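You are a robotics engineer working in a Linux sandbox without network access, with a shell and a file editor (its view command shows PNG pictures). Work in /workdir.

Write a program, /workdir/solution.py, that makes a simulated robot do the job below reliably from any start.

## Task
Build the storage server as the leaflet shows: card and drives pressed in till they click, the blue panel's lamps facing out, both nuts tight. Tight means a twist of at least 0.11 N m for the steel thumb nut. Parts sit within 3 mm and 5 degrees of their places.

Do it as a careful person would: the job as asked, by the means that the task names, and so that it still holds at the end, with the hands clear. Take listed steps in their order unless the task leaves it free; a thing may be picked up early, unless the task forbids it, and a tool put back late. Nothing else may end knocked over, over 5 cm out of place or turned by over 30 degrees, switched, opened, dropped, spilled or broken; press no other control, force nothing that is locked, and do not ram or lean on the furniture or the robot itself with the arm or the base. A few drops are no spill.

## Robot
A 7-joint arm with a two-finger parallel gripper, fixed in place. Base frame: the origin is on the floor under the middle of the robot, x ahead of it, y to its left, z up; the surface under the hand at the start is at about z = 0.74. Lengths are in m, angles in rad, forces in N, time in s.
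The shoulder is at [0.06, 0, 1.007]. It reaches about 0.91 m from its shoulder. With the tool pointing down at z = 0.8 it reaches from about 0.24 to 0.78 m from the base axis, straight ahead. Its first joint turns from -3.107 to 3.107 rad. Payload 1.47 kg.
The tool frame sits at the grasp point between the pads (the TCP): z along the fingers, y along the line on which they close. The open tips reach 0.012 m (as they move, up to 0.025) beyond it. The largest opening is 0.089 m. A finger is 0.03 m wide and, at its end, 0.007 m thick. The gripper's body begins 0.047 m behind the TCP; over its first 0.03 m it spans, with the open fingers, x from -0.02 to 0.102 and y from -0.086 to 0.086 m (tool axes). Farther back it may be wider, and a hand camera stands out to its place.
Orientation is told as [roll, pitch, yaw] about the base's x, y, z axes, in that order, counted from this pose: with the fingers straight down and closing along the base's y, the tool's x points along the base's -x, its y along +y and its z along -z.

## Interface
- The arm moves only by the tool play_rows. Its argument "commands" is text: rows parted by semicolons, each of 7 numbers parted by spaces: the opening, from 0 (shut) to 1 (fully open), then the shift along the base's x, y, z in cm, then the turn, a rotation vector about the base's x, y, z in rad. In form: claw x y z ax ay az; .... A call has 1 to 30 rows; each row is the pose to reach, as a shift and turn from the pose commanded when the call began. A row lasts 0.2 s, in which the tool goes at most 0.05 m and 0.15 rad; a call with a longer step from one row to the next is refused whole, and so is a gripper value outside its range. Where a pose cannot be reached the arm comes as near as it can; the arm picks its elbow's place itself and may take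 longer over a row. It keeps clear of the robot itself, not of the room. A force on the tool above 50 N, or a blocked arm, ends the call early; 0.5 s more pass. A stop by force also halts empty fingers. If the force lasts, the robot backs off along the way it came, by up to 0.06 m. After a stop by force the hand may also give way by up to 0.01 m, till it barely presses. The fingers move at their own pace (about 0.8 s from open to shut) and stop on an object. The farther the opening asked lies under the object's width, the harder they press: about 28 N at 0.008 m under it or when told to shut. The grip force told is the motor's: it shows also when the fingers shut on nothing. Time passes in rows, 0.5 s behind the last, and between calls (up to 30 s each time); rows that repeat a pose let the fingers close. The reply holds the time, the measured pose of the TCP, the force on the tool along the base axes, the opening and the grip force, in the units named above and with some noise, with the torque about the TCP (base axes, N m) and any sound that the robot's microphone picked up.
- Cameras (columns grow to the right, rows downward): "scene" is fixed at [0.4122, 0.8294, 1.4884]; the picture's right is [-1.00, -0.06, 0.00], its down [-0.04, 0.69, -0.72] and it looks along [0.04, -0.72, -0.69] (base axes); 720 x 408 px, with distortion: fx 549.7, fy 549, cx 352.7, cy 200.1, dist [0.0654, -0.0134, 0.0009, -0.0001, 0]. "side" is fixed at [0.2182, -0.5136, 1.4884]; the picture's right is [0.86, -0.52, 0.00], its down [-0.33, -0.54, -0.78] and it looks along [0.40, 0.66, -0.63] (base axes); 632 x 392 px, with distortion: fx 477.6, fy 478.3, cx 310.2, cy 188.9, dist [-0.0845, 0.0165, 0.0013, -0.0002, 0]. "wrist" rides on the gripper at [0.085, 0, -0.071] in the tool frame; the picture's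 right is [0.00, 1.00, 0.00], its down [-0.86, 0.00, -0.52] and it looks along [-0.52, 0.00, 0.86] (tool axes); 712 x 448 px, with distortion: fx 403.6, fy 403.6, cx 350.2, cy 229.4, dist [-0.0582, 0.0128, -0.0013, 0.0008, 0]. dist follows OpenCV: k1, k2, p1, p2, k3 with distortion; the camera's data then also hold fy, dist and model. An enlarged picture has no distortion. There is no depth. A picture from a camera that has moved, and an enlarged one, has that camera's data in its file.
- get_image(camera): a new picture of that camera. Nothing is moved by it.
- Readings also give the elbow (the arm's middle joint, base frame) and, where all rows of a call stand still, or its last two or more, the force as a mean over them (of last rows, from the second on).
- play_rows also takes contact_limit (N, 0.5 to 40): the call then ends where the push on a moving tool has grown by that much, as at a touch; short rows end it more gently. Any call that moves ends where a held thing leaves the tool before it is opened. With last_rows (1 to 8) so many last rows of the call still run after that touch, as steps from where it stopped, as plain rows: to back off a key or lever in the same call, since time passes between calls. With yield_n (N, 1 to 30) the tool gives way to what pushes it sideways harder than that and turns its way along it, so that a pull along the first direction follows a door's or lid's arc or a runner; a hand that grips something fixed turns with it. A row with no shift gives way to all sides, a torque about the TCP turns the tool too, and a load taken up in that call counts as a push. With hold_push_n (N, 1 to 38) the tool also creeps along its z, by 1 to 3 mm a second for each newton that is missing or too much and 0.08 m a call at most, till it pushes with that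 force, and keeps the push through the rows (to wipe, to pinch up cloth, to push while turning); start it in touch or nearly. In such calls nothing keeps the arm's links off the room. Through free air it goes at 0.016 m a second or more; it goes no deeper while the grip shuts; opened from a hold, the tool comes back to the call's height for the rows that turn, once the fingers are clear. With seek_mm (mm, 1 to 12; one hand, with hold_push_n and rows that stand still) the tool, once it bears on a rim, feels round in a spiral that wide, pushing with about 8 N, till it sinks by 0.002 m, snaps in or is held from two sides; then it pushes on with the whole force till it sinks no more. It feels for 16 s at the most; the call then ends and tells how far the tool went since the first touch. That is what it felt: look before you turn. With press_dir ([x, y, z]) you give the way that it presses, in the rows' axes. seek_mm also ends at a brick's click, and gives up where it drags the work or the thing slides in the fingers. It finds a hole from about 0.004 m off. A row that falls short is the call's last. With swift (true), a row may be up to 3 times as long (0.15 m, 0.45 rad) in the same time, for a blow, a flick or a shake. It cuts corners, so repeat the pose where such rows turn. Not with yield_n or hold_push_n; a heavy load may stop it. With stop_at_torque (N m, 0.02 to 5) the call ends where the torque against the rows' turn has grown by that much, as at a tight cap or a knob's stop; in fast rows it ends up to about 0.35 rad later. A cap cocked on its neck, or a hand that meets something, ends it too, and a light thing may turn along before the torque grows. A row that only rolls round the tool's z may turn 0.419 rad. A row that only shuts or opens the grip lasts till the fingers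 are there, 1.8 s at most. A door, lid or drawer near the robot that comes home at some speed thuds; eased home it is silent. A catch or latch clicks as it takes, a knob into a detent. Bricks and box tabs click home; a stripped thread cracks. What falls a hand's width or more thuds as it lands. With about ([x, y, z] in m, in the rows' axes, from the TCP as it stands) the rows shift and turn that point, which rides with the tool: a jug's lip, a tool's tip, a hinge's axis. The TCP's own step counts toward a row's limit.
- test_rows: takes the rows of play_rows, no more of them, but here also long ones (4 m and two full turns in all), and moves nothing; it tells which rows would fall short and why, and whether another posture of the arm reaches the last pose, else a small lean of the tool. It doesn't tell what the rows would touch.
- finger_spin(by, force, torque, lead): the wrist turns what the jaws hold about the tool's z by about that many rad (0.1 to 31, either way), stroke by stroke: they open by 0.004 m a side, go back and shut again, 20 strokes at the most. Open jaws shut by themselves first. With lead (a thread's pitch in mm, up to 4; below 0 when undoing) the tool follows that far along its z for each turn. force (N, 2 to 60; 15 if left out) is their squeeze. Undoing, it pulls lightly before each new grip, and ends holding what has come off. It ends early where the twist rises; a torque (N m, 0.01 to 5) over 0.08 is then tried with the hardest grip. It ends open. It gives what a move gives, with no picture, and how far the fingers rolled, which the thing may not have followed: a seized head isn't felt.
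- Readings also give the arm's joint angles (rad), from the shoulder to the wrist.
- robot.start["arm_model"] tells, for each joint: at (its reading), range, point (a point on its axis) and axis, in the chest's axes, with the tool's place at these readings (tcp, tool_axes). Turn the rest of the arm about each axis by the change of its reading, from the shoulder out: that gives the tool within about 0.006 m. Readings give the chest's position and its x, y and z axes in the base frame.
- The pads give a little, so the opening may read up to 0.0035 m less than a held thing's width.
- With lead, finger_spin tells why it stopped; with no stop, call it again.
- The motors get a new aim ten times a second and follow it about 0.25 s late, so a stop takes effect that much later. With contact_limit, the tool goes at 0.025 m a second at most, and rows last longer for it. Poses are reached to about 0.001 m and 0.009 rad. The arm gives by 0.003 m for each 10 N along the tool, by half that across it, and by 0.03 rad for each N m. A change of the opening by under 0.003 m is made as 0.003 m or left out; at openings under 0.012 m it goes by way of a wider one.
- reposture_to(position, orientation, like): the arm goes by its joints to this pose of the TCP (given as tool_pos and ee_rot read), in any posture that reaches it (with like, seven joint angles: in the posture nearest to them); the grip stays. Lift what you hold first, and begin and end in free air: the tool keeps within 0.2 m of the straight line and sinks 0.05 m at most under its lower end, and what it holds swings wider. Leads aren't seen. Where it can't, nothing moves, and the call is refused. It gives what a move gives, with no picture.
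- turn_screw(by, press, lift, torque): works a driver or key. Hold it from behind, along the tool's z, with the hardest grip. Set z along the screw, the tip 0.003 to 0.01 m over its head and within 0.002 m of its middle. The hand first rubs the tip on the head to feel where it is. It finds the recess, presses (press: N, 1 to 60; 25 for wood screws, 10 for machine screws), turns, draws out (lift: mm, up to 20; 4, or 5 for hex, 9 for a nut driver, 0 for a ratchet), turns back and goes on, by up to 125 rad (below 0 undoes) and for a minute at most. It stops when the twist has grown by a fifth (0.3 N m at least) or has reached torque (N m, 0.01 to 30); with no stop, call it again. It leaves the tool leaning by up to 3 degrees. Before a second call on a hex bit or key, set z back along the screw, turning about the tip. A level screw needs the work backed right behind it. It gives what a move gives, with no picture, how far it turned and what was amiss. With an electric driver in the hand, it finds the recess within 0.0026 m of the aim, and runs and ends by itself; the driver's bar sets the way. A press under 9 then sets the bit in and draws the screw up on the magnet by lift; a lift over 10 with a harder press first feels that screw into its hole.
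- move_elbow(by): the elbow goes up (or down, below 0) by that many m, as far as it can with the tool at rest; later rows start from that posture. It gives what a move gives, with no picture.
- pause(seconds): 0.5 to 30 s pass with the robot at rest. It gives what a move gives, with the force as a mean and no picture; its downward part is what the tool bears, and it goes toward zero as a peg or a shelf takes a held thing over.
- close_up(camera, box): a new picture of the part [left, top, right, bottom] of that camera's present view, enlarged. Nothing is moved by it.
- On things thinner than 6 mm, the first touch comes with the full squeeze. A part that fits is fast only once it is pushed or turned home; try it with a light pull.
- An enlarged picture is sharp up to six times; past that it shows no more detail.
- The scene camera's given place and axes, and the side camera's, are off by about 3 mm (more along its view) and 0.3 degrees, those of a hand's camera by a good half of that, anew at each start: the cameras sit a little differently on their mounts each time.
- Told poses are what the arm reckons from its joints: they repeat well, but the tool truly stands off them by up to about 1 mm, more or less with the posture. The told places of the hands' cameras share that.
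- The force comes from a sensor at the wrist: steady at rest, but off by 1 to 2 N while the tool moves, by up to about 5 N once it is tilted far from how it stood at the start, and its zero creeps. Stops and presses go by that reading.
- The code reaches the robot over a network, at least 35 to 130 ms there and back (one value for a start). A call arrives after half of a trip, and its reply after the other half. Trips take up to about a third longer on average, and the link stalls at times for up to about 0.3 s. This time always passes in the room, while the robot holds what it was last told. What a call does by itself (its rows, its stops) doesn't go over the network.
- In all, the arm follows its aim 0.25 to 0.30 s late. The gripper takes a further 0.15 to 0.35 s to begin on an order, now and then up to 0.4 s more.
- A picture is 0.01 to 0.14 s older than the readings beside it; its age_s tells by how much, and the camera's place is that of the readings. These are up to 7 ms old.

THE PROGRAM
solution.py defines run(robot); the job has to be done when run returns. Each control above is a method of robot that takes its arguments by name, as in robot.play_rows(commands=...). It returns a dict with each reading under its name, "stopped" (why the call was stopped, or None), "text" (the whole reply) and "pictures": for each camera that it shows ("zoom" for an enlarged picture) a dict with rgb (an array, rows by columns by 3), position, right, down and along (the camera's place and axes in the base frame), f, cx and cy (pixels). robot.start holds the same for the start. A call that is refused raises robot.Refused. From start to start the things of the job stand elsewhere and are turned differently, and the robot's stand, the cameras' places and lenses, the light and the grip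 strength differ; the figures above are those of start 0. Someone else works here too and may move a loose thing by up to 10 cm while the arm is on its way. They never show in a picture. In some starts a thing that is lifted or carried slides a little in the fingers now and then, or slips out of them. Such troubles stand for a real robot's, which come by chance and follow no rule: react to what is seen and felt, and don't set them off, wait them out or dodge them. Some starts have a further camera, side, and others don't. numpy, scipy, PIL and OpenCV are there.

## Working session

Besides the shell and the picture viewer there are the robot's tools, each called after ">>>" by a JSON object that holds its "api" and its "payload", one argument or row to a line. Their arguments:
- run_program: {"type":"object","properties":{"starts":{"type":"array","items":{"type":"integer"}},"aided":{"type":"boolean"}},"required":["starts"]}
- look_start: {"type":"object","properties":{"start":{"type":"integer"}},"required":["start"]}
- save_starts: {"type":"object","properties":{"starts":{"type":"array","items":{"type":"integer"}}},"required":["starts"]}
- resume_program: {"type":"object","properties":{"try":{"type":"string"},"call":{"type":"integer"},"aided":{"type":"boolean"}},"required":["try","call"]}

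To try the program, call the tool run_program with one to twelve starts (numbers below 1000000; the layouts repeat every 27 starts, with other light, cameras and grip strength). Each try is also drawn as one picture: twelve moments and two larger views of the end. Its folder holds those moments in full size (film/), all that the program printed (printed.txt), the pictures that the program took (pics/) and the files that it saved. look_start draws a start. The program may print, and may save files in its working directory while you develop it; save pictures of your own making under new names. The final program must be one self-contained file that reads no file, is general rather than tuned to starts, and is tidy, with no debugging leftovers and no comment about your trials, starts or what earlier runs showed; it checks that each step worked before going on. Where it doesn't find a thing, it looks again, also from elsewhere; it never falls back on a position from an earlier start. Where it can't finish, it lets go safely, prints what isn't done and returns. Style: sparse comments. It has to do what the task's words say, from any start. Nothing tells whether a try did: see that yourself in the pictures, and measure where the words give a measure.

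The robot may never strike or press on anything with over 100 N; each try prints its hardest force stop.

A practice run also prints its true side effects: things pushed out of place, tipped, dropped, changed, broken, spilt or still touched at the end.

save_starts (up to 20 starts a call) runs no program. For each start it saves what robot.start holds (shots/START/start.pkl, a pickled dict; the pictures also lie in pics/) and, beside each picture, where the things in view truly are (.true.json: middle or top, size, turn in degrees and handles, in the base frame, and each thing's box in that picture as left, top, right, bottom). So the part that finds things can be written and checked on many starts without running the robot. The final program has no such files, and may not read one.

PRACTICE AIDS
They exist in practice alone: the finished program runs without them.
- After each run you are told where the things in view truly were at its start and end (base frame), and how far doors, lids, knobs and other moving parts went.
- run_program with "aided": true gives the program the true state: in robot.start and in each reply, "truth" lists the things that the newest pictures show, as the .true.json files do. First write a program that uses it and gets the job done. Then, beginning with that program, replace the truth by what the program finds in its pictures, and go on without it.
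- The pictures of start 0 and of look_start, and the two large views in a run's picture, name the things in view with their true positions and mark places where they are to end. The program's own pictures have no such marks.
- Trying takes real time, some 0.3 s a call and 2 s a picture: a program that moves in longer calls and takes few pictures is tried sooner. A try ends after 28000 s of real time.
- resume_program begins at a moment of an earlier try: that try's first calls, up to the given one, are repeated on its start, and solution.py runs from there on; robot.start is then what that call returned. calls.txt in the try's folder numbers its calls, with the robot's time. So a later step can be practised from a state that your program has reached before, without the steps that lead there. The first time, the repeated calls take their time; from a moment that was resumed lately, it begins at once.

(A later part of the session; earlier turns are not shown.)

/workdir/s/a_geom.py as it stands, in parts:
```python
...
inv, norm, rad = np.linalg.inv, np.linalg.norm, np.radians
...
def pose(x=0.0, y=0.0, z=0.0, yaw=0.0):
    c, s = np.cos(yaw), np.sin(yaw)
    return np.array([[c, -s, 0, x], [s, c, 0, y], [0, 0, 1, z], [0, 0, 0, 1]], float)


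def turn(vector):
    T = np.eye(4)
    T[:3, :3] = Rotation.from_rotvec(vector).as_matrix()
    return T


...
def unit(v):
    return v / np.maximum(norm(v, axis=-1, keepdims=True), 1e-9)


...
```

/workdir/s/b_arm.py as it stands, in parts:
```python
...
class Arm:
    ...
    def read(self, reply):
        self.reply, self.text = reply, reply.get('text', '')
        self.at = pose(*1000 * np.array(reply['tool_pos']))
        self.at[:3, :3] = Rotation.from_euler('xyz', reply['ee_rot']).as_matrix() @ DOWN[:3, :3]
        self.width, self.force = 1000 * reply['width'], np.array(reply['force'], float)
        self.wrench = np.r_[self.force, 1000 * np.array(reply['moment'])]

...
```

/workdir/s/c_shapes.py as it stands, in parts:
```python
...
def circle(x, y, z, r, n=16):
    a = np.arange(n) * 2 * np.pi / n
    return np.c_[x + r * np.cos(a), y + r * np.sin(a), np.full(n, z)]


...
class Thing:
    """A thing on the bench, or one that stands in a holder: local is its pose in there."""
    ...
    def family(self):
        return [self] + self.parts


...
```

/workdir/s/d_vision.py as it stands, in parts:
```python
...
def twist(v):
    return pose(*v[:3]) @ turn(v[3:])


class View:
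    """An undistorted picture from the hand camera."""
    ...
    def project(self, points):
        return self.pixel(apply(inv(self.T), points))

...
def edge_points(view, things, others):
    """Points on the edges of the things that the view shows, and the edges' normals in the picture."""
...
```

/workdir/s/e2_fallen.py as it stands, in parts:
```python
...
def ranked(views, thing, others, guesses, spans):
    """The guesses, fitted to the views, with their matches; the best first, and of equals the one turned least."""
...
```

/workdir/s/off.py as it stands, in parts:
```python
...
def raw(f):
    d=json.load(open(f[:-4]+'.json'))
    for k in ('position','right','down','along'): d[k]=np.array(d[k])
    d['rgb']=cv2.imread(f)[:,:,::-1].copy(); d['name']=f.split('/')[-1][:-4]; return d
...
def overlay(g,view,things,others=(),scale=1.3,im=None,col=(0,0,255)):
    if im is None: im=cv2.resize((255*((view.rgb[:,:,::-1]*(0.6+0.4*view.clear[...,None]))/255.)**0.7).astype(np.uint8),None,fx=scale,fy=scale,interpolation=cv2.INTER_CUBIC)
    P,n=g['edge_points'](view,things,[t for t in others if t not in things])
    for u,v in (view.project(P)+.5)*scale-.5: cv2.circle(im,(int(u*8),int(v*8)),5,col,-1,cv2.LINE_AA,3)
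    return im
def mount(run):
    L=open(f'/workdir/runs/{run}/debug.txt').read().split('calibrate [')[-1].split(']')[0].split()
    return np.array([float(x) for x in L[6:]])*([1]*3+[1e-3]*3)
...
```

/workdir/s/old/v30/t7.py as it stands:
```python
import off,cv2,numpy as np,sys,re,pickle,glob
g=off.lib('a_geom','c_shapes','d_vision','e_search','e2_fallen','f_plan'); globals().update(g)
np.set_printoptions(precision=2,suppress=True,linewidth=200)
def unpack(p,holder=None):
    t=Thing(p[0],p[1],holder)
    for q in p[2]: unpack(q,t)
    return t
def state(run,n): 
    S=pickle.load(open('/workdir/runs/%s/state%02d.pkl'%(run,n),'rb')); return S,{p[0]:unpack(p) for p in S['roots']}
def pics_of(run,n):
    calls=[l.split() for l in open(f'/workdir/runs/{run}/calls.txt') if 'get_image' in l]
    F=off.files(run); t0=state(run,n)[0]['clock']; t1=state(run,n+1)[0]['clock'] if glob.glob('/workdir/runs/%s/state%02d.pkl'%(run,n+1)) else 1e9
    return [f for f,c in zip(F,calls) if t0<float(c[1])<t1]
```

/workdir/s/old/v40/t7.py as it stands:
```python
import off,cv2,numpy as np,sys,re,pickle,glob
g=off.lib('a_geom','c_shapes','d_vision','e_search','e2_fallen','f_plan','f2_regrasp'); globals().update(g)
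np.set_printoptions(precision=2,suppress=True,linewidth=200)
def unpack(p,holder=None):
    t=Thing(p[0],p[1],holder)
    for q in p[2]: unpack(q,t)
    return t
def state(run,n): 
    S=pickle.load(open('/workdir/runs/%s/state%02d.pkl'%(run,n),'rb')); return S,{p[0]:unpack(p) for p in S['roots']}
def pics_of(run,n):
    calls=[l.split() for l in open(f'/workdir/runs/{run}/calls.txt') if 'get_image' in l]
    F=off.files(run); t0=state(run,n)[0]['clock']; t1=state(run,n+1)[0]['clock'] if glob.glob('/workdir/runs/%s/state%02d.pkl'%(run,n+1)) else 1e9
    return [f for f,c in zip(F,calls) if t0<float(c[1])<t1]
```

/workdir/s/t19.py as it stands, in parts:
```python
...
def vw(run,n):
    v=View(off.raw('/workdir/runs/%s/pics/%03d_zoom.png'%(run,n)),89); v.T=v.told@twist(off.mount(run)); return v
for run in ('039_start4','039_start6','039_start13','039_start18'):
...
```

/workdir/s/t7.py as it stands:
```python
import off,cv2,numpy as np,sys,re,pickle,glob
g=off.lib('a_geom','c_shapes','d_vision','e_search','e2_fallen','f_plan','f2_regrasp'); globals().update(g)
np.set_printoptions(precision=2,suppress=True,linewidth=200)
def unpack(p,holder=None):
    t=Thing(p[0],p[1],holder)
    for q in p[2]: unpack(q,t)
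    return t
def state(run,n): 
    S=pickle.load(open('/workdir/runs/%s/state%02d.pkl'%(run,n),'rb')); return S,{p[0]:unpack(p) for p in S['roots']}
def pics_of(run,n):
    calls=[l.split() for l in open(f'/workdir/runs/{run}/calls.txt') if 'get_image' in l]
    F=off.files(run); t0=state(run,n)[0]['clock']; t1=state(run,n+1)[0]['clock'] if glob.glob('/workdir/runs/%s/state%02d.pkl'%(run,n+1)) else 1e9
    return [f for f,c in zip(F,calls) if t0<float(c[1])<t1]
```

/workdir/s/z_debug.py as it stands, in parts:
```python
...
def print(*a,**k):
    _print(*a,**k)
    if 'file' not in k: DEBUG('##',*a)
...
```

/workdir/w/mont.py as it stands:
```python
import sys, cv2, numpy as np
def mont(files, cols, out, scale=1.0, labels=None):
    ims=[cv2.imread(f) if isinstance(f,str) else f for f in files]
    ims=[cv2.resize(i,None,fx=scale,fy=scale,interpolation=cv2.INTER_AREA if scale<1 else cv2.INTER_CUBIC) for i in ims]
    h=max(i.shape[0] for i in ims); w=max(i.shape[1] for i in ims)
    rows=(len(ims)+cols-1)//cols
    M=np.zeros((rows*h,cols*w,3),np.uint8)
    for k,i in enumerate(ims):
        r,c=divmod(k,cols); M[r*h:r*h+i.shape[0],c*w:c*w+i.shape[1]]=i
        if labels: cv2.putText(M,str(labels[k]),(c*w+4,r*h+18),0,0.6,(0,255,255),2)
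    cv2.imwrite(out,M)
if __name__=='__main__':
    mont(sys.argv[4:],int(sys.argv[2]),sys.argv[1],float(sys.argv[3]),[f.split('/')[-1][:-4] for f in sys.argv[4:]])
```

```bash
cd /workdir; cat > s/sec.sh <<'E'
#!/bin/bash
# sec.sh RUN slot(1-based) [lines]
awk -v n=$2 '/^==/{k++} k==n' /workdir/runs/$1/debug.txt | grep -E "^(==|plan|confirm|##|dropped|   !!| grip|fallen|nuts|park|  proud|  spin|  sought|comb|lid|found|  recheck)" | grep -v "heard: a" | head -${3:-14} | cut -c1-${4:-230}
E
chmod +x s/sec.sh; s/sec.sh 040_start25 8 16; s/sec.sh 040_start12 8 24; s/sec.sh 040_start14 8 16
```

```text
== comb 553.6
 grip comb 22.0 28.1 [ 0.3 -0.3  0.4] [-4. -3.  5.] [ 0.1  0.2 -0.2] slack 252 [-0.03 -0.88]
dropped comb row 27 of 36
## the comb slipped out of the fingers
fallen comb [ 235. -540.  739.] [(0.35, ([ 149., -749.,  741.])), (0.35, ([ 149., -749.,  741.])), (0.32, ([ 150., -734.,  743.])), (0.32, ([ 150., -734.,  743.]))]
fallen comb [ 456. -407.  739.] [(0.43, ([ 271., -528.,  782.])), (0.43, ([ 271., -528.,  782.])), (0.43, ([ 271., -528.,  782.])), (0.43, ([ 271., -528.,  782.]))]
confirm [(0.32, ([ 0.71,  0.71, -0.01])), (0.32, ([-0.71, -0.71, -0.01])), (0.3, ([ 0.71, -0.01,  0.71])), (0.3, ([-0.71,  0.01,  0.71]))] [ 270.3 -520.6  781.7]
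fallen comb [ -22. -562.  739.] [(0.45, ([-219., -497.,  732.])), (0.45, ([-219., -497.,  732.])), (0.43, ([-217., -497.,  732.])), (0.43, ([-217., -497.,  732.]))]
confirm [(0.32, ([-0.02, -0.2 ,  0.98])), (0.32, ([0.02, 0.2 , 0.98])), (0.21, ([-0.  ,  0.98,  0.21])), (0.23, ([-0.  ,  0.21, -0.98]))] [-219.6 -497.7  740. ]
fallen comb [ 167. -330.  739.] [(0.26, ([ -68., -391.,  878.])), (0.26, ([ -68., -391.,  878.])), (0.25, ([ -44., -394.,  891.])), (0.24, ([ -51., -399.,  907.]))]
fallen comb [ 303. -749.  739.] [(0.29, ([ 250., -774.,  819.])), (0.29, ([ 250., -774.,  819.])), (0.17, ([ 235., -540.,  912.])), (0.21, ([ 236., -544.,  918.]))]
fallen comb [ 235. -540.  739.] [(0.31, ([ 216., -624.,  846.])), (0.3, ([ 216., -624.,  846.])), (0.31, ([ 216., -624.,  846.])), (0.3, ([ 216., -624.,  846.]))]
fallen comb [ 595. -189.  739.] [(0.23, ([ 639., -139.,  723.])), (0.23, ([ 639., -139.,  723.])), (0.21, ([ 719., -137.,  724.])), (0.21, ([ 727., -137.,  724.]))]
fallen comb [-262. -468.  739.] [(0.42, ([-422., -467.,  756.])), (0.44, ([-424., -471.,  746.])), (0.42, ([-422., -467.,  756.])), (0.44, ([-424., -471.,  746.]))]
confirm [(0.33, ([-0., -0.,  1.])), (0.33, ([0., 0., 1.])), (0.31, ([-0.  , -0.99,  0.11])), (0.31, ([-0.  ,  0.07,  1.  ]))] [-421.8 -471.4  755.6]
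## FAILED the comb is not to be found
== comb 627.7
## move stopped [627. -47. 813.] [626. -46. 809.]
## missed the comb
## missed the comb
## missed the comb
## move stopped [623. -51. 813.] [622. -47. 809.]
 grip comb 22.0 27.8 [-0.1 -1.3 -0.6] [-5. -2. -7.] [-0.4  0.3  0.3] slack 157 [-0.2   2.82]
dropped comb row 14 of 23
## the comb slipped out of the fingers
fallen comb [646.  29. 739.] [(0.45, ([636., -59., 753.])), (0.45, ([636., -59., 753.])), (0.45, ([636., -59., 753.])), (0.45, ([636., -59., 753.]))]
confirm [(0.3, ([0.12, 0.97, 0.21])), (0.3, ([-0.12, -0.97,  0.21])), (0.25, ([ 0.13, -0.17,  0.98])), (0.25, ([-0.13,  0.17,  0.98]))] [642.  -55.4 754.9]
fallen comb [577. 278. 739.] [(0.29, ([669., 459., 748.])), (0.28, ([669., 458., 749.])), (0.29, ([669., 459., 748.])), (0.28, ([669., 458., 749.]))]
fallen comb [ 602. -225.  739.] [(0.35, ([ 478., -384.,  767.])), (0.35, ([ 478., -384.,  767.])), (0.31, ([ 487., -395.,  744.])), (0.31, ([ 487., -395.,  744.]))]
fallen comb [427.  18. 739.] [(0.0, ([646.,  29., 929.])), (0.0, ([646.,  29., 929.])), (0.0, ([646.,  29., 914.])), (0.0, ([646.,  29., 914.]))]
fallen comb [866.  40. 739.] [(0.3, ([856.,  55., 745.])), (0.29, ([849.,  55., 746.])), (0.3, ([856.,  55., 745.])), (0.29, ([857.,  55., 740.]))]
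fallen comb [646.  29. 739.] [(0.45, ([636., -59., 754.])), (0.45, ([636., -59., 754.])), (0.45, ([636., -59., 754.])), (0.45, ([636., -59., 754.]))]
confirm [(0.27, ([0.12, 0.97, 0.21])), (0.27, ([-0.12, -0.97,  0.21])), (0.24, ([ 0.12,  0.36, -0.93])), (0.24, ([-0.12, -0.36, -0.93]))] [642.  -56.  755.6]
   !! 969.4 ["out of reach, approached as far as the arm can: row 2 (row 2: the arm would meet the robot's body; short by 0.026 m and 0.052 rad)"] [ 372.  328. 1031.] w 88.3
## swing [ 446.  407. 1030.] [ 258.  414. 1030.]
fallen comb [409. 472. 739.] [(0.34, ([669., 461., 746.])), (0.34, ([669., 461., 746.])), (0.31, ([675., 463., 749.])), (0.31, ([675., 463., 749.]))]
fallen comb [ 454. -436.  739.] [(0.37, ([ 456., -390.,  768.])), (0.37, ([ 456., -390.,  768.])), (0.32, ([ 453., -390.,  766.])), (0.32, ([ 453., -390.,  766.]))]
## FAILED the comb is not to be found
== comb 505.0
 grip comb 22.0 27.7 [ 0.3 -0.3  0.6] [-3.  2.  2.] [ 0.6  0.1 -0.2] slack 320 [ 0.12 -1.05]
dropped comb row 31 of 38
## the comb slipped out of the fingers
fallen comb [588. 169. 739.] [(0.27, ([682., 161., 857.])), (0.27, ([682., 161., 857.])), (0.24, ([702., 161., 859.])), (0.24, ([702., 178., 860.]))]
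fallen comb [455. 389. 739.] [(0.45, ([593., 213., 781.])), (0.45, ([593., 213., 781.])), (0.44, ([593., 213., 781.])), (0.45, ([593., 213., 781.]))]
confirm [(0.36, ([ 0.64,  0.77, -0.02])), (0.36, ([-0.64, -0.77, -0.02])), (0.27, ([0.64, 0.01, 0.77])), (0.27, ([-0.64, -0.01,  0.77]))] [587.4 217.7 779.7]
fallen comb [608. -88. 739.] [(0.39, ([ 549., -259.,  746.])), (0.39, ([ 551., -276.,  743.])), (0.39, ([ 548., -261.,  737.])), (0.39, ([ 549., -259.,  746.]))]
confirm [(0.23, ([0.  , 0.96, 0.29])), (0.23, ([-0.  , -0.96,  0.29])), (0.2, ([-0.  , -0.39,  0.92])), (0.2, ([0.  , 0.39, 0.92]))] [ 547.3 -259.3  752. ]
fallen comb [379. 102. 739.] [(0.0, ([588., 169., 929.])), (0.0, ([588., 169., 929.])), (0.0, ([588., 169., 914.])), (0.0, ([588., 169., 914.]))]
fallen comb [798. 236. 739.] [(0.43, ([840.,  92., 790.])), (0.43, ([833.,  91., 782.])), (0.43, ([840.,  92., 790.])), (0.43, ([833.,  91., 782.]))]
confirm [(0.42, ([ 0.87, -0.03,  0.49])), (0.42, ([-0.87,  0.03,  0.49])), (0.28, ([-0.87, -0.03, -0.49])), (0.28, ([ 0.87,  0.03, -0.49]))] [832.6  91.8 792.5]
  recheck panel rack [0. 0.]
  recheck frame [0. 0.]
plan 17 22.0 tool [ 0.36 -0.04 -0.93] (([  0. ,   0. ,   1. , 739.2]), ([[ -0.64,   0.  ,  -0.77],
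## missed the comb
```

```bash
cd /workdir; z(){ ls runs/$1/pics/*_zoom.png | sed -n "$2p"; }; python3 w/mont.py s/m1.png 4 0.6 $(z 040_start25 1,3) $(z 040_start12 1) $(z 040_start12 2,3) $(z 040_start14 1,3) $(z 040_start14 7,9)
```

```text
(no output)
```

View /workdir/s/m1.png

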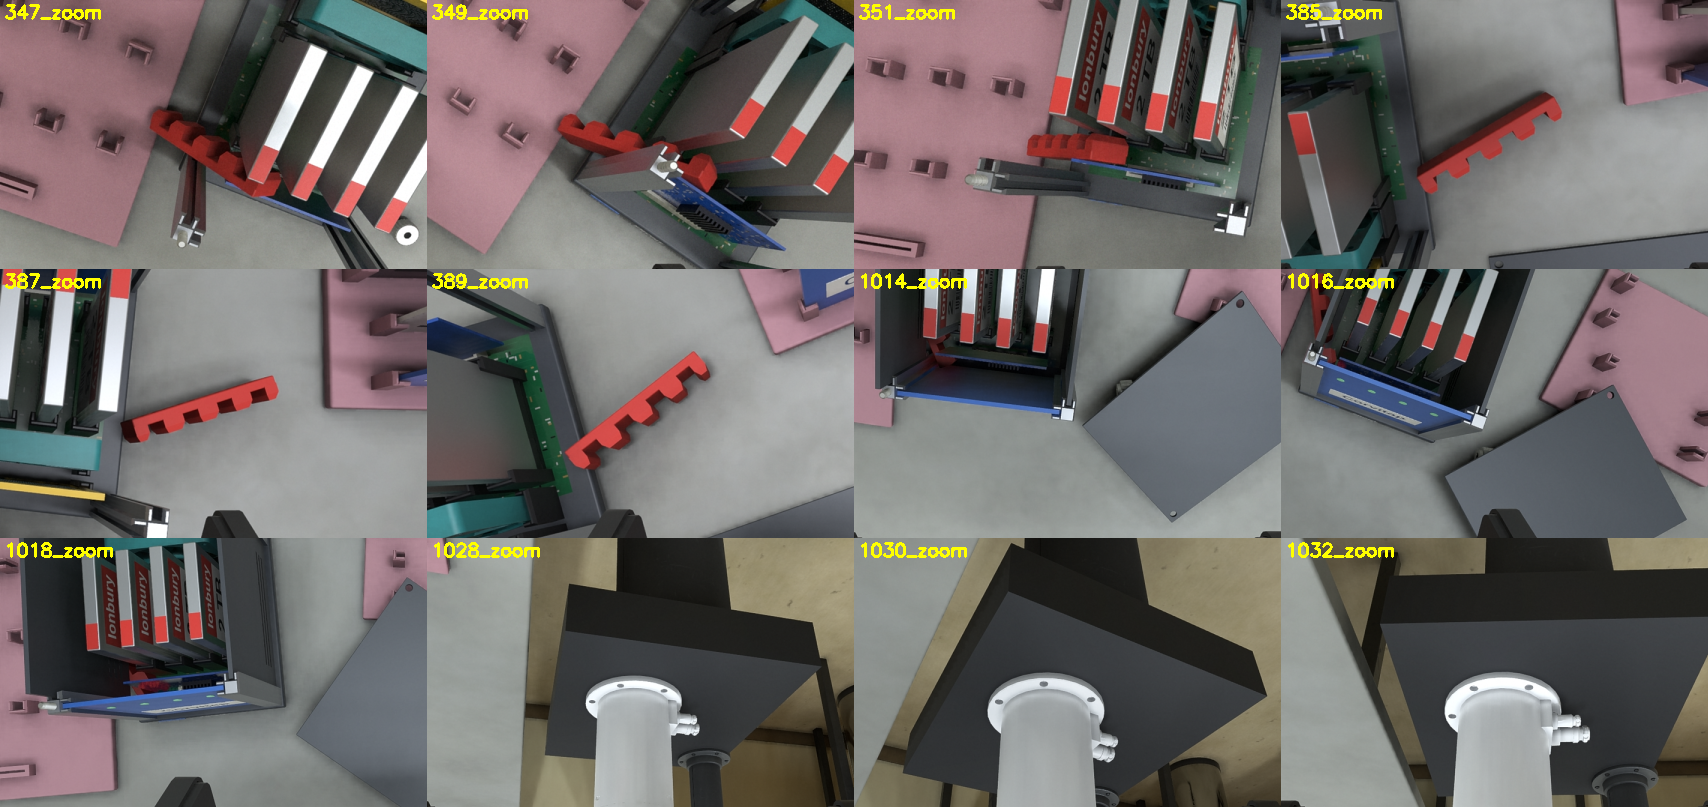

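```bash
cd /workdir; for r in runs/0[12]*_start*; do [ -f $r/debug.txt ] || continue; grep -q "left the tool" $r/debug.txt && ! grep -q "^dropped" $r/debug.txt && { echo "--$r"; grep -B3 "left the tool" $r/debug.txt | grep -E "grip|left the|sight|settled" | tail -3 | cut -c1-200; }; done 2>/dev/null | tail -60
```

```text
--runs/018_start110
  sight drive rack 0.45 [-0.3  0.  -0.2] [ 1. -1.  2.]
 grip drive 9.6 23.1 [ 0.2  0.3 -1. ] [ 2. -2.  2.] [ 0.  -0.7 -0.2] slack 106 [0.26 0.83]
   !! 313.6 ['heard: thud', 'stopped in row 12: the held thing left the tool; the commanded pose is now the measured one'] [ 590.  248. 1018.] w 0.0
--runs/024_start120
  sight drive rack 0.46 [-0.2 -0.1  0.4] [1. 1. 1.]
 grip screen 2.9 24.7 [ 0.3 -0.4  0.5] [-2.  0. -1.] [-0.6  0.6 -0.5] slack 41 [ 0.22 -1.2 ]
   !! 279.8 ['stopped in row 3: the held thing left the tool; the commanded pose is now the measured one'] [707. 184. 938.] w 0.0
--runs/024_start122
  sight nut 0.46 [-0.5 -1.2 -0. ] [-0.  0.  0.]
 grip nut 16.8 27.7 [-0.7 -0.2  0.1] [ 2. -2. -2.] [0.9 0.  0.6] slack 226 [-0.23  1.72]
   !! 911.2 ['heard: thud', 'stopped in row 11: the held thing left the tool; the commanded pose is now the measured one'] [553.  45. 942.] w 0.0
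--runs/027_start149
  sight comb 0.54 [ 3.8 -0.2 -0. ] [ 0.  0. -4.]
 grip comb 22.0 28.2 [0.1 0.1 0.5] [-0.  2.  4.] [ 0.3  0.3 -1. ] slack 320 [ 0.1  -1.05]
   !! 500.7 ['heard: thud', 'stopped in row 9: the held thing left the tool; the commanded pose is now the measured one'] [396. 236. 942.] w 0.0
--runs/027_start156
  sight lid 0.57 [ 0.5  0.1 -0. ] [ 0.  0. -6.]
 grip lid 13.6 21.8 [ 0.1  0.  -0.2] [ 0.  0. -0.] [-0.4  0.4 -0.2] slack 242 [-0.22  1.11]
   !! 802.3 ['stopped in row 4: the held thing left the tool; the commanded pose is now the measured one'] [ 521. -125.  893.] w 0.0
--runs/029_start167
  sight comb 0.5 [ 0.6  0.5 -0. ] [-0.  0.  2.]
 grip comb 22.0 28.0 [ 0.  -0.  -0.2] [ 3.  1. -4.] [-0.3  0.1  0.3] slack 306 [-0.01 -0.58]
   !! 516.2 ['heard: thud', 'stopped in row 10: the held thing left the tool; the commanded pose is now the measured one'] [497.   9. 946.] w 0.0
--runs/029_start175
  sight drive rack 0.36 [-1.8 -0.6  0.4] [ 0.  1. 15.]
 grip card 1.8 24.2 [-0.  -0.1 -0.3] [-2.  2.  2.] [ 0.8 -0.2  0.2] slack 168 [0.09 2.27]
   !! 268.1 ['heard: thud', 'stopped in row 11: the held thing left the tool; the commanded pose is now the measured one'] [518. 312. 986.] w 0.0
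--runs/029_start180
  sight nut 0.53 [ 0.5  0.3 -0. ] [-0. -0. -0.]
 grip nut 16.7 27.8 [-0.1  0.3  0.2] [0. 0. 1.] [-0.4  0.4  0.3] slack 259 [0.25 1.91]
   !! 1017.5 ['heard: thud', 'stopped in row 7: the held thing left the tool; the commanded pose is now the measured one'] [397. 315. 942.] w 0.0
--runs/029_start181
  sight comb 0.5 [ 0.6  0.8 -0. ] [ 0.  0. -9.]
 grip comb 22.0 27.8 [-0.5  0.5 -0.1] [1. 3. 0.] [-0.8 -0.9  0.5] slack 335 [ 0.2  -0.11]
   !! 529.2 ['stopped in row 5: the held thing left the tool; the commanded pose is now the measured one'] [389. 200. 897.] w 0.0
```

```bash
cd /workdir; s/sec.sh 040_start10 14 30; s/sec.sh 040_start12 14 22; s/sec.sh 040_start12 15 24;
```

```text
== nut 966.3
 grip nut 17.6 26.6 [-0.2  0.4 -0.5] [3. 0. 1.] [0.2 0.4 0.6] slack 212 [0.06 1.62]
dropped nut row 10 of 26
## the nut slipped out of the fingers
fallen nut [ 136. -504.  739.] [(0.69, ([ 120., -507.,  739.])), (0.36, ([ 101., -639.,  760.])), (0.26, ([ 302., -547.,  752.])), (0.25, ([ 380., -452.,  755.]))]
confirm [(0.63, ([-0.06, -0.02,  1.  ])), (0.63, ([-0.05, -0.04,  1.  ])), (0.36, ([-0.03,  0.01, -1.  ])), (0.35, ([-1., -0., -0.]))] [ 119.8 -507.   746.8]
  recheck drive rack [0. 0.]
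  recheck panel rack [0. 0.]
  recheck frame [ 2.8 11.7]
  recheck nut [0. 0.]
 grip nut 16.8 27.2 [0.2 0.4 0. ] [-3.  2. -1.] [0.2 0.3 0.8] slack 244 [-0.14 -2.36]
park nut [  67. -509.]
 grip nut 17.6 26.6 [ 0.2 -0.2  0.2] [-2. -6. -3.] [0.3 0.5 0.5] slack 212 [-0.34  1.39]
  spin -0.6 ['fingers rolled: 2.793', 'strokes: 2', 'stopped: the grip shut on nothing']
  spin -0.6 ['fingers rolled: 0.0', 'strokes: 0', 'stopped: the jaws are shut, and hold nothing']
  proud -5.3
## the nut is not fully home
fallen nut [ 279. -485.  739.] [(0.46, ([ 229., -420.,  748.])), (0.33, ([ 100., -635.,  756.])), (0.32, ([  72., -686.,  759.])), (0.22, ([ 128., -618.,  883.]))]
confirm [(0.45, ([-1.  , -0.  ,  0.08])), (0.42, ([-1.  ,  0.  ,  0.06])), (0.36, ([-0.05, -0.02, -1.  ])), (0.36, ([-1.  , -0.  , -0.08]))] [ 221.7 -420.6  747.9]
  recheck drive rack [0. 0.]
  recheck frame [0. 0.]
plan 64 14.0 tool [ 0.01 -0.5  -0.86] (([ -1. ,  -0. ,   0. , 747.9]), ([[  -0.  ,   -0.5 ,   -0.87],
 grip nut 14.0 26.9 [ 0.7 -0.  -0. ] [ 3.  0. -2.] [0.2 0.3 0.7] slack 374 [ 1.85 -0.91]
fallen nut [  -3. -426.  739.] [(0.46, ([   5., -426.,  747.])), (0.33, ([-257., -245.,  754.])), (0.24, ([-177., -486.,  747.])), (0.21, ([-195., -434.,  749.]))]
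confirm [(0.41, ([-1.  , -0.01, -0.01])), (0.41, ([-1.  , -0.01, -0.02])), (0.35, ([-0.05, -0.02, -1.  ])), (0.34, ([-1.  , -0.01, -0.01]))] [  -2.  -425.9  747.2]
  recheck panel rack [0. 0.]
plan 44 18 tool [ 0.87 -0.01 -0.49] (([  0. ,   0. ,   1. , 744.8]), ([[   0.43,    0.25,   -0.87],
## move stopped [ -65. -426.  806.] [ -65. -425.  791.]
fallen nut [  -2. -426.  739.] [(0.46, ([   5., -426.,  747.])), (0.33, ([-261., -246.,  739.])), (0.25, ([-180., -486.,  745.])), (0.2, ([-198., -432.,  744.]))]
confirm [(0.43, ([-1.  , -0.01,  0.05])), (0.4, ([-1.  , -0.01,  0.02])), (0.36, ([-0.03,  0.01, -1.  ])), (0.33, ([-1.  ,  0.01, -0.03]))] [  -2.6 -426.3  747. ]
== nut 1465.7
 grip nut 16.7 28.2 [ 0.  -0.1  0.5] [-0.  0. -1.] [ 0.8 -0.1 -0.7] slack 352 [ 0.04 -2.63]
park nut [482.  29.]
 grip nut 16.4 27.6 [-0.2  0.3  0.6] [-0. -4. -0.] [-0.5 -0.3 -0.2] slack 298 [0.68 1.92]
dropped nut row 18 of 26
## the nut slipped out of the fingers
## swing [ 599.    2. 1028.] [694.   1. 941.]
fallen nut [694.   1. 739.] [(0.59, ([532.,  68., 751.])), (0.52, ([664.,  10., 865.])), (0.27, ([858., 269., 750.])), (0.26, ([576., 141., 746.]))]
confirm [(0.31, ([-0.23, -0.01,  0.97])), (0.3, ([-0.22, -0.01,  0.98])), (0.2, ([-1. ,  0. ,  0.1])), (0.2, ([-0.99,  0.01, -0.11]))] [531.8  67.6 755.9]
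  recheck drive rack [0. 0.]
  recheck frame [0. 0.]
  recheck nut [0. 0.]
plan 27 18 tool [ 0.45  0.02 -0.89] (([  0. ,   0. ,   1. , 738.6]), ([[  -0.  ,   -0.64,   -0.77],
 grip nut 0.0 21.9 [ 0.1 -0.  -0.3] [-2.  1.  1.] [ 0.1  0.  -0.8] slack 348 [0.12 1.56]
## missed the nut
fallen nut [532.  68. 739.] [(0.48, ([667.,   9., 865.])), (0.45, ([537.,  66., 757.])), (0.33, ([ 727., -122.,  747.])), (0.12, ([638., 190., 752.]))]
confirm [(0.51, ([ 0.03, -0.08,  1.  ])), (0.49, ([ 0.02, -0.05,  1.  ])), (0.32, ([ 0.02, -0.05, -1.  ])), (0.29, ([-1.  , -0.  , -0.01]))] [665.2   9.4 872.6]
  recheck drive rack [0. 0.]
  recheck panel rack [0. 0.]
  recheck frame [0. 0.]
plan 21 18 tool [ 0.03 -0.08 -1.  ] (([  0. ,   0. ,   1. , 738.6]), ([[   0.  ,    0.  ,   -1.  ],
 grip nut 18.0 28.4 [-0.1 -0.   0.6] [ 2. -1.  0.] [-0.3  0.2 -0.4] slack 106 [0.04 1.73]
== nut 1934.0
 grip nut 16.7 27.7 [0.2 0.3 0.4] [ 0. -0. -3.] [ 0.3 -0.2 -0.7] slack 370 [2.24 0.77]
park nut [472.  69.]
## swing [ 603.  112. 1029.] [454.  69. 782.]
 grip nut 16.7 28.5 [ 0.2  0.2 -0.4] [ 0.  2. -1.] [-0.6 -0.6 -0.5] slack 302 [0.14 1.79]
dropped nut row 23 of 27
## the nut slipped out of the fingers
fallen nut [570. 116. 739.] [(0.54, ([570., 117., 870.])), (0.0, ([850., -11., 739.])), (0.0, ([847.,   7., 739.]))]
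confirm [(0.53, ([0.02, 0.05, 1.  ])), (0.53, ([0.02, 0.05, 1.  ])), (0.3, ([-1.  , -0.01,  0.04])), (0.29, ([-1.  , -0.02, -0.06]))] [570.7 117.1 878.4]
  recheck drive rack [0. 0.]
  recheck frame [0. 0.]
plan 23 18 tool [-0.1  -0.08 -0.99] (([  0. ,   0. ,   1. , 738.6]), ([[   0.  ,    0.17,   -0.98],
 grip nut 18.0 28.0 [ 0.6  0.  -0.5] [-3.  2. -1.] [-0.1 -1.1 -0.5] slack 147 [ 0.14 -0.54]
   !! 2070.5 ['heard: thud'] [570. 115. 901.] w 23.599999999999998
fallen nut [571. 117. 739.] [(0.41, ([630., 136., 747.])), (0.0, ([850., -10., 739.]))]
confirm [(0.29, ([-1.  , -0.  ,  0.03])), (0.29, ([-1.  ,  0.  , -0.01])), (0.27, ([-0.03,  0.01, -1.  ])), (0.27, ([-1.  ,  0.  ,  0.06]))] [623.3 135.8 750.3]
fallen nut [453. 346. 739.] [(0.38, ([569., 476., 736.])), (0.36, ([666., 447., 748.])), (0.33, ([627., 143., 745.])), (0.23, ([733., 124., 744.]))]
confirm [(0.34, ([-0.03,  0.08,  1.  ])), (0.3, ([ 0.03, -0.02,  1.  ])), (0.29, ([-1.  , -0.01, -0.01])), (0.28, ([-1.  ,  0.  ,  0.02]))] [568.7 475.7 744.3]
  recheck drive rack [0. 0.]
## missed the nut
## missed the nut
## missed the nut
## missed the nut
## missed the nut
```

```bash
cd /workdir; s/sec.sh 040_start10 14 80 | tail -n +31 | grep -v "^fallen\|^confirm\|recheck" | head -14; head -30 runs/040_start14/debug.txt | grep -i "nut" | cut -c1-200;  s/sec.sh 040_start14 14 12; awk '/^==/{k++} k==15' runs/040_start14/debug.txt | head -16 | cut -c1-220
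```

```text
plan 46 18 tool [ 0.45 -0.   -0.89] (([  0.,   0.,   1., 744.]), ([[   0.87,   -0.  ,   -0.5 ],
 grip nut 16.8 26.4 [-0.1  0.   0.1] [-4.  0.  1.] [0.2 0.2 0.4] slack 254 [0.59 0.96]
## swing [-146. -471. 1028.] [ -91. -346.  944.]
 grip nut 16.5 26.5 [-0.   0.4 -0. ] [-4.  0. -4.] [0.2 0.3 0.4] slack 290 [0.22 1.51]
  spin 0.1 ['fingers rolled: 2.618', 'strokes: 2', 'stopped: the grip shut on nothing']
  spin 0.3 ['fingers rolled: 0.0', 'strokes: 0', 'stopped: the jaws are shut, and hold nothing']
  proud -5.0
## the nut is not fully home
## FAILED the nut cannot be taken up as it lies
nuts [(0.71, ([560.,  58.])), (0.46, ([917., -59.]))]
nuts [(0.46, ([917., -59.]))]
  sight nut 0.64 [-0.7 -0.5  0. ] [-0.  0.  0.]
nut [560.  57.] now 20 later 20
nut [917. -59.] now 185 later 18
== nut 2105.1
## looking for the nut
nuts []
nuts []
nuts []
nuts []
## the nut does not stand on the bench
## swing [ 168.  516. 1125.] [ 167.  513. 1125.]
fallen nut [560.  57. 739.] [(0.3, ([618., 155., 877.])), (0.29, ([611., 139., 874.])), (0.29, ([608., 170., 874.])), (0.28, ([611., 126., 876.]))]
fallen nut [466. 297. 739.] [(0.28, ([548., 102., 874.])), (0.22, ([610., 168., 876.])), (0.21, ([637., 160., 871.])), (0.2, ([640., 171., 877.]))]
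fallen nut [ 523. -197.  739.] [(0.32, ([ 470., -436.,  750.])), (0.29, ([ 376., -394.,  751.])), (0.29, ([ 348., -477.,  747.])), (0.29, ([ 353., -400.,  739.]))]
fallen nut [358.  34. 739.] [(0.41, ([554.,  97., 874.])), (0.4, ([ 78.,  45., 751.])), (0.4, ([ 75., -61., 745.])), (0.37, ([ 93., -45., 745.]))]
== nut 2676.4
  sight nut 0.24 [-0.3  4.6  0. ] [-0.  0. -0.]
## missed the nut
  sight nut 0.29 [ 2.8 -1.4  0. ] [ 0. -0.  0.]
## missed the nut
  sight nut 0.32 [-1.7  2.1 -0. ] [-0. -0. -0.]
## missed the nut
  sight nut 0.25 [4.5 1.6 0. ] [-0. -0. -0.]
## missed the nut
  sight nut 0.27 [-0.7  1.8 -0. ] [-0.  0.  0.]
## missed the nut
  sight nut 0.29 [2.7 0.1 0. ] [ 0. -0.  0.]
## missed the nut
  sight nut 0.32 [ 1.3  3.6 -0. ] [ 0.  0. -0.]
## missed the nut
  sight nut 0.28 [-0.3  1.4 -0. ] [ 0. -0.  0.]
```

View /workdir/runs/040_start14/film.png

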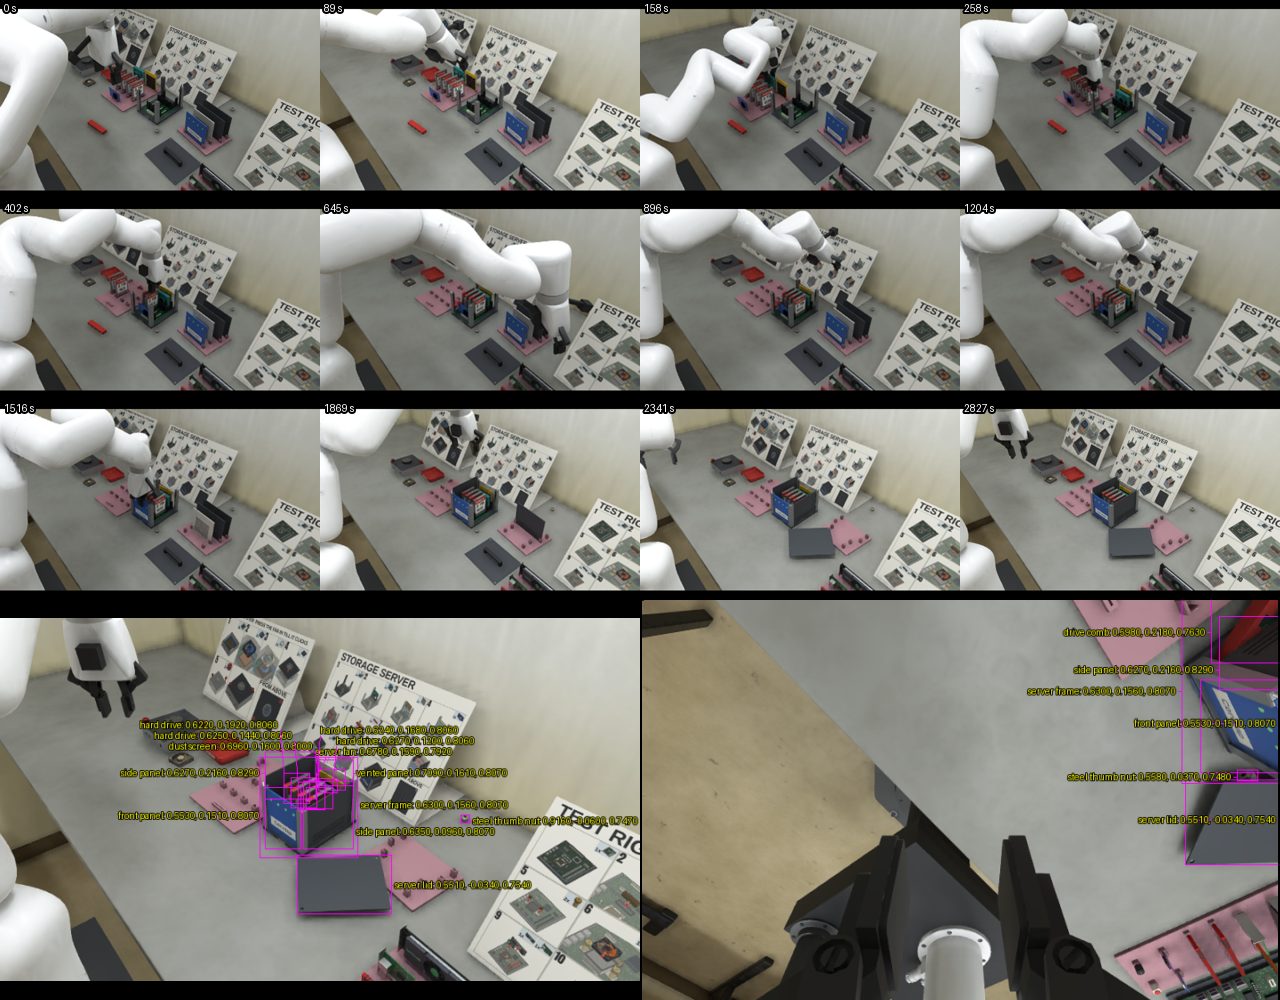

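```bash
cd /workdir/s; cat > t22.py <<'E'
exec(open('t7.py').read())
def vw(run,n):
    v=View(off.raw('/workdir/runs/%s/pics/%03d_zoom.png'%(run,n)),89); v.T=v.told@twist(off.mount(run)); return v
run='040_start12'; views=[vw(run,n) for n in (385,387,389)]
S,R=state(run,7); things=[t for r in R.values() for t in r.family() if t.kind!='comb']
t=Thing('comb',pose()); t.fallen=True
z=unit(np.array([0.12,0.97,0.21])); G=[]
for yaw in rad([-66,114]):
  for roll in rad([70,80,90,100,110,-70,-80,-90,-100,-110]):
    for p in (-.12,.12): G.append(pose(642,-55.4,754.9,yaw)@turn([0,p,0])@turn([roll,0,0])@pose(z=-7.5))
f=ranked(views,t,things,G,(8,5,3,2)); print([round(m,2) for m,_ in f[:5]]); t.T=f[0][1]
pickle.dump(t.T,open('combT.pkl','wb'))
ims=[]
for v in views:
    c=v.project(t.middle).astype(int); a=off.overlay(g,v,[t],things,scale=3); b=cv2.resize((255*(v.rgb[:,:,::-1]/255.)**.7).astype(np.uint8),None,fx=3,fy=3,interpolation=cv2.INTER_CUBIC)
    P,n=edge_points(v,[t],things); a=b.copy()
    for u,w in (v.project(P)+.5)*3-.5: cv2.circle(a,(int(u),int(w)),2,(0,255,0),-1)
    sl=(slice(max(0,3*c[1]-300),3*c[1]+300),slice(max(0,3*c[0]-390),3*c[0]+390)); ims.append(np.vstack([cv2.resize(b[sl],(620,477)),cv2.resize(a[sl],(620,477))]))
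cv2.imwrite('m1.png',np.hstack(ims))
E
python3 t22.py
```

```text
[np.float64(0.36), np.float64(0.36), np.float64(0.33), np.float64(0.33), np.float64(0.31)]
```

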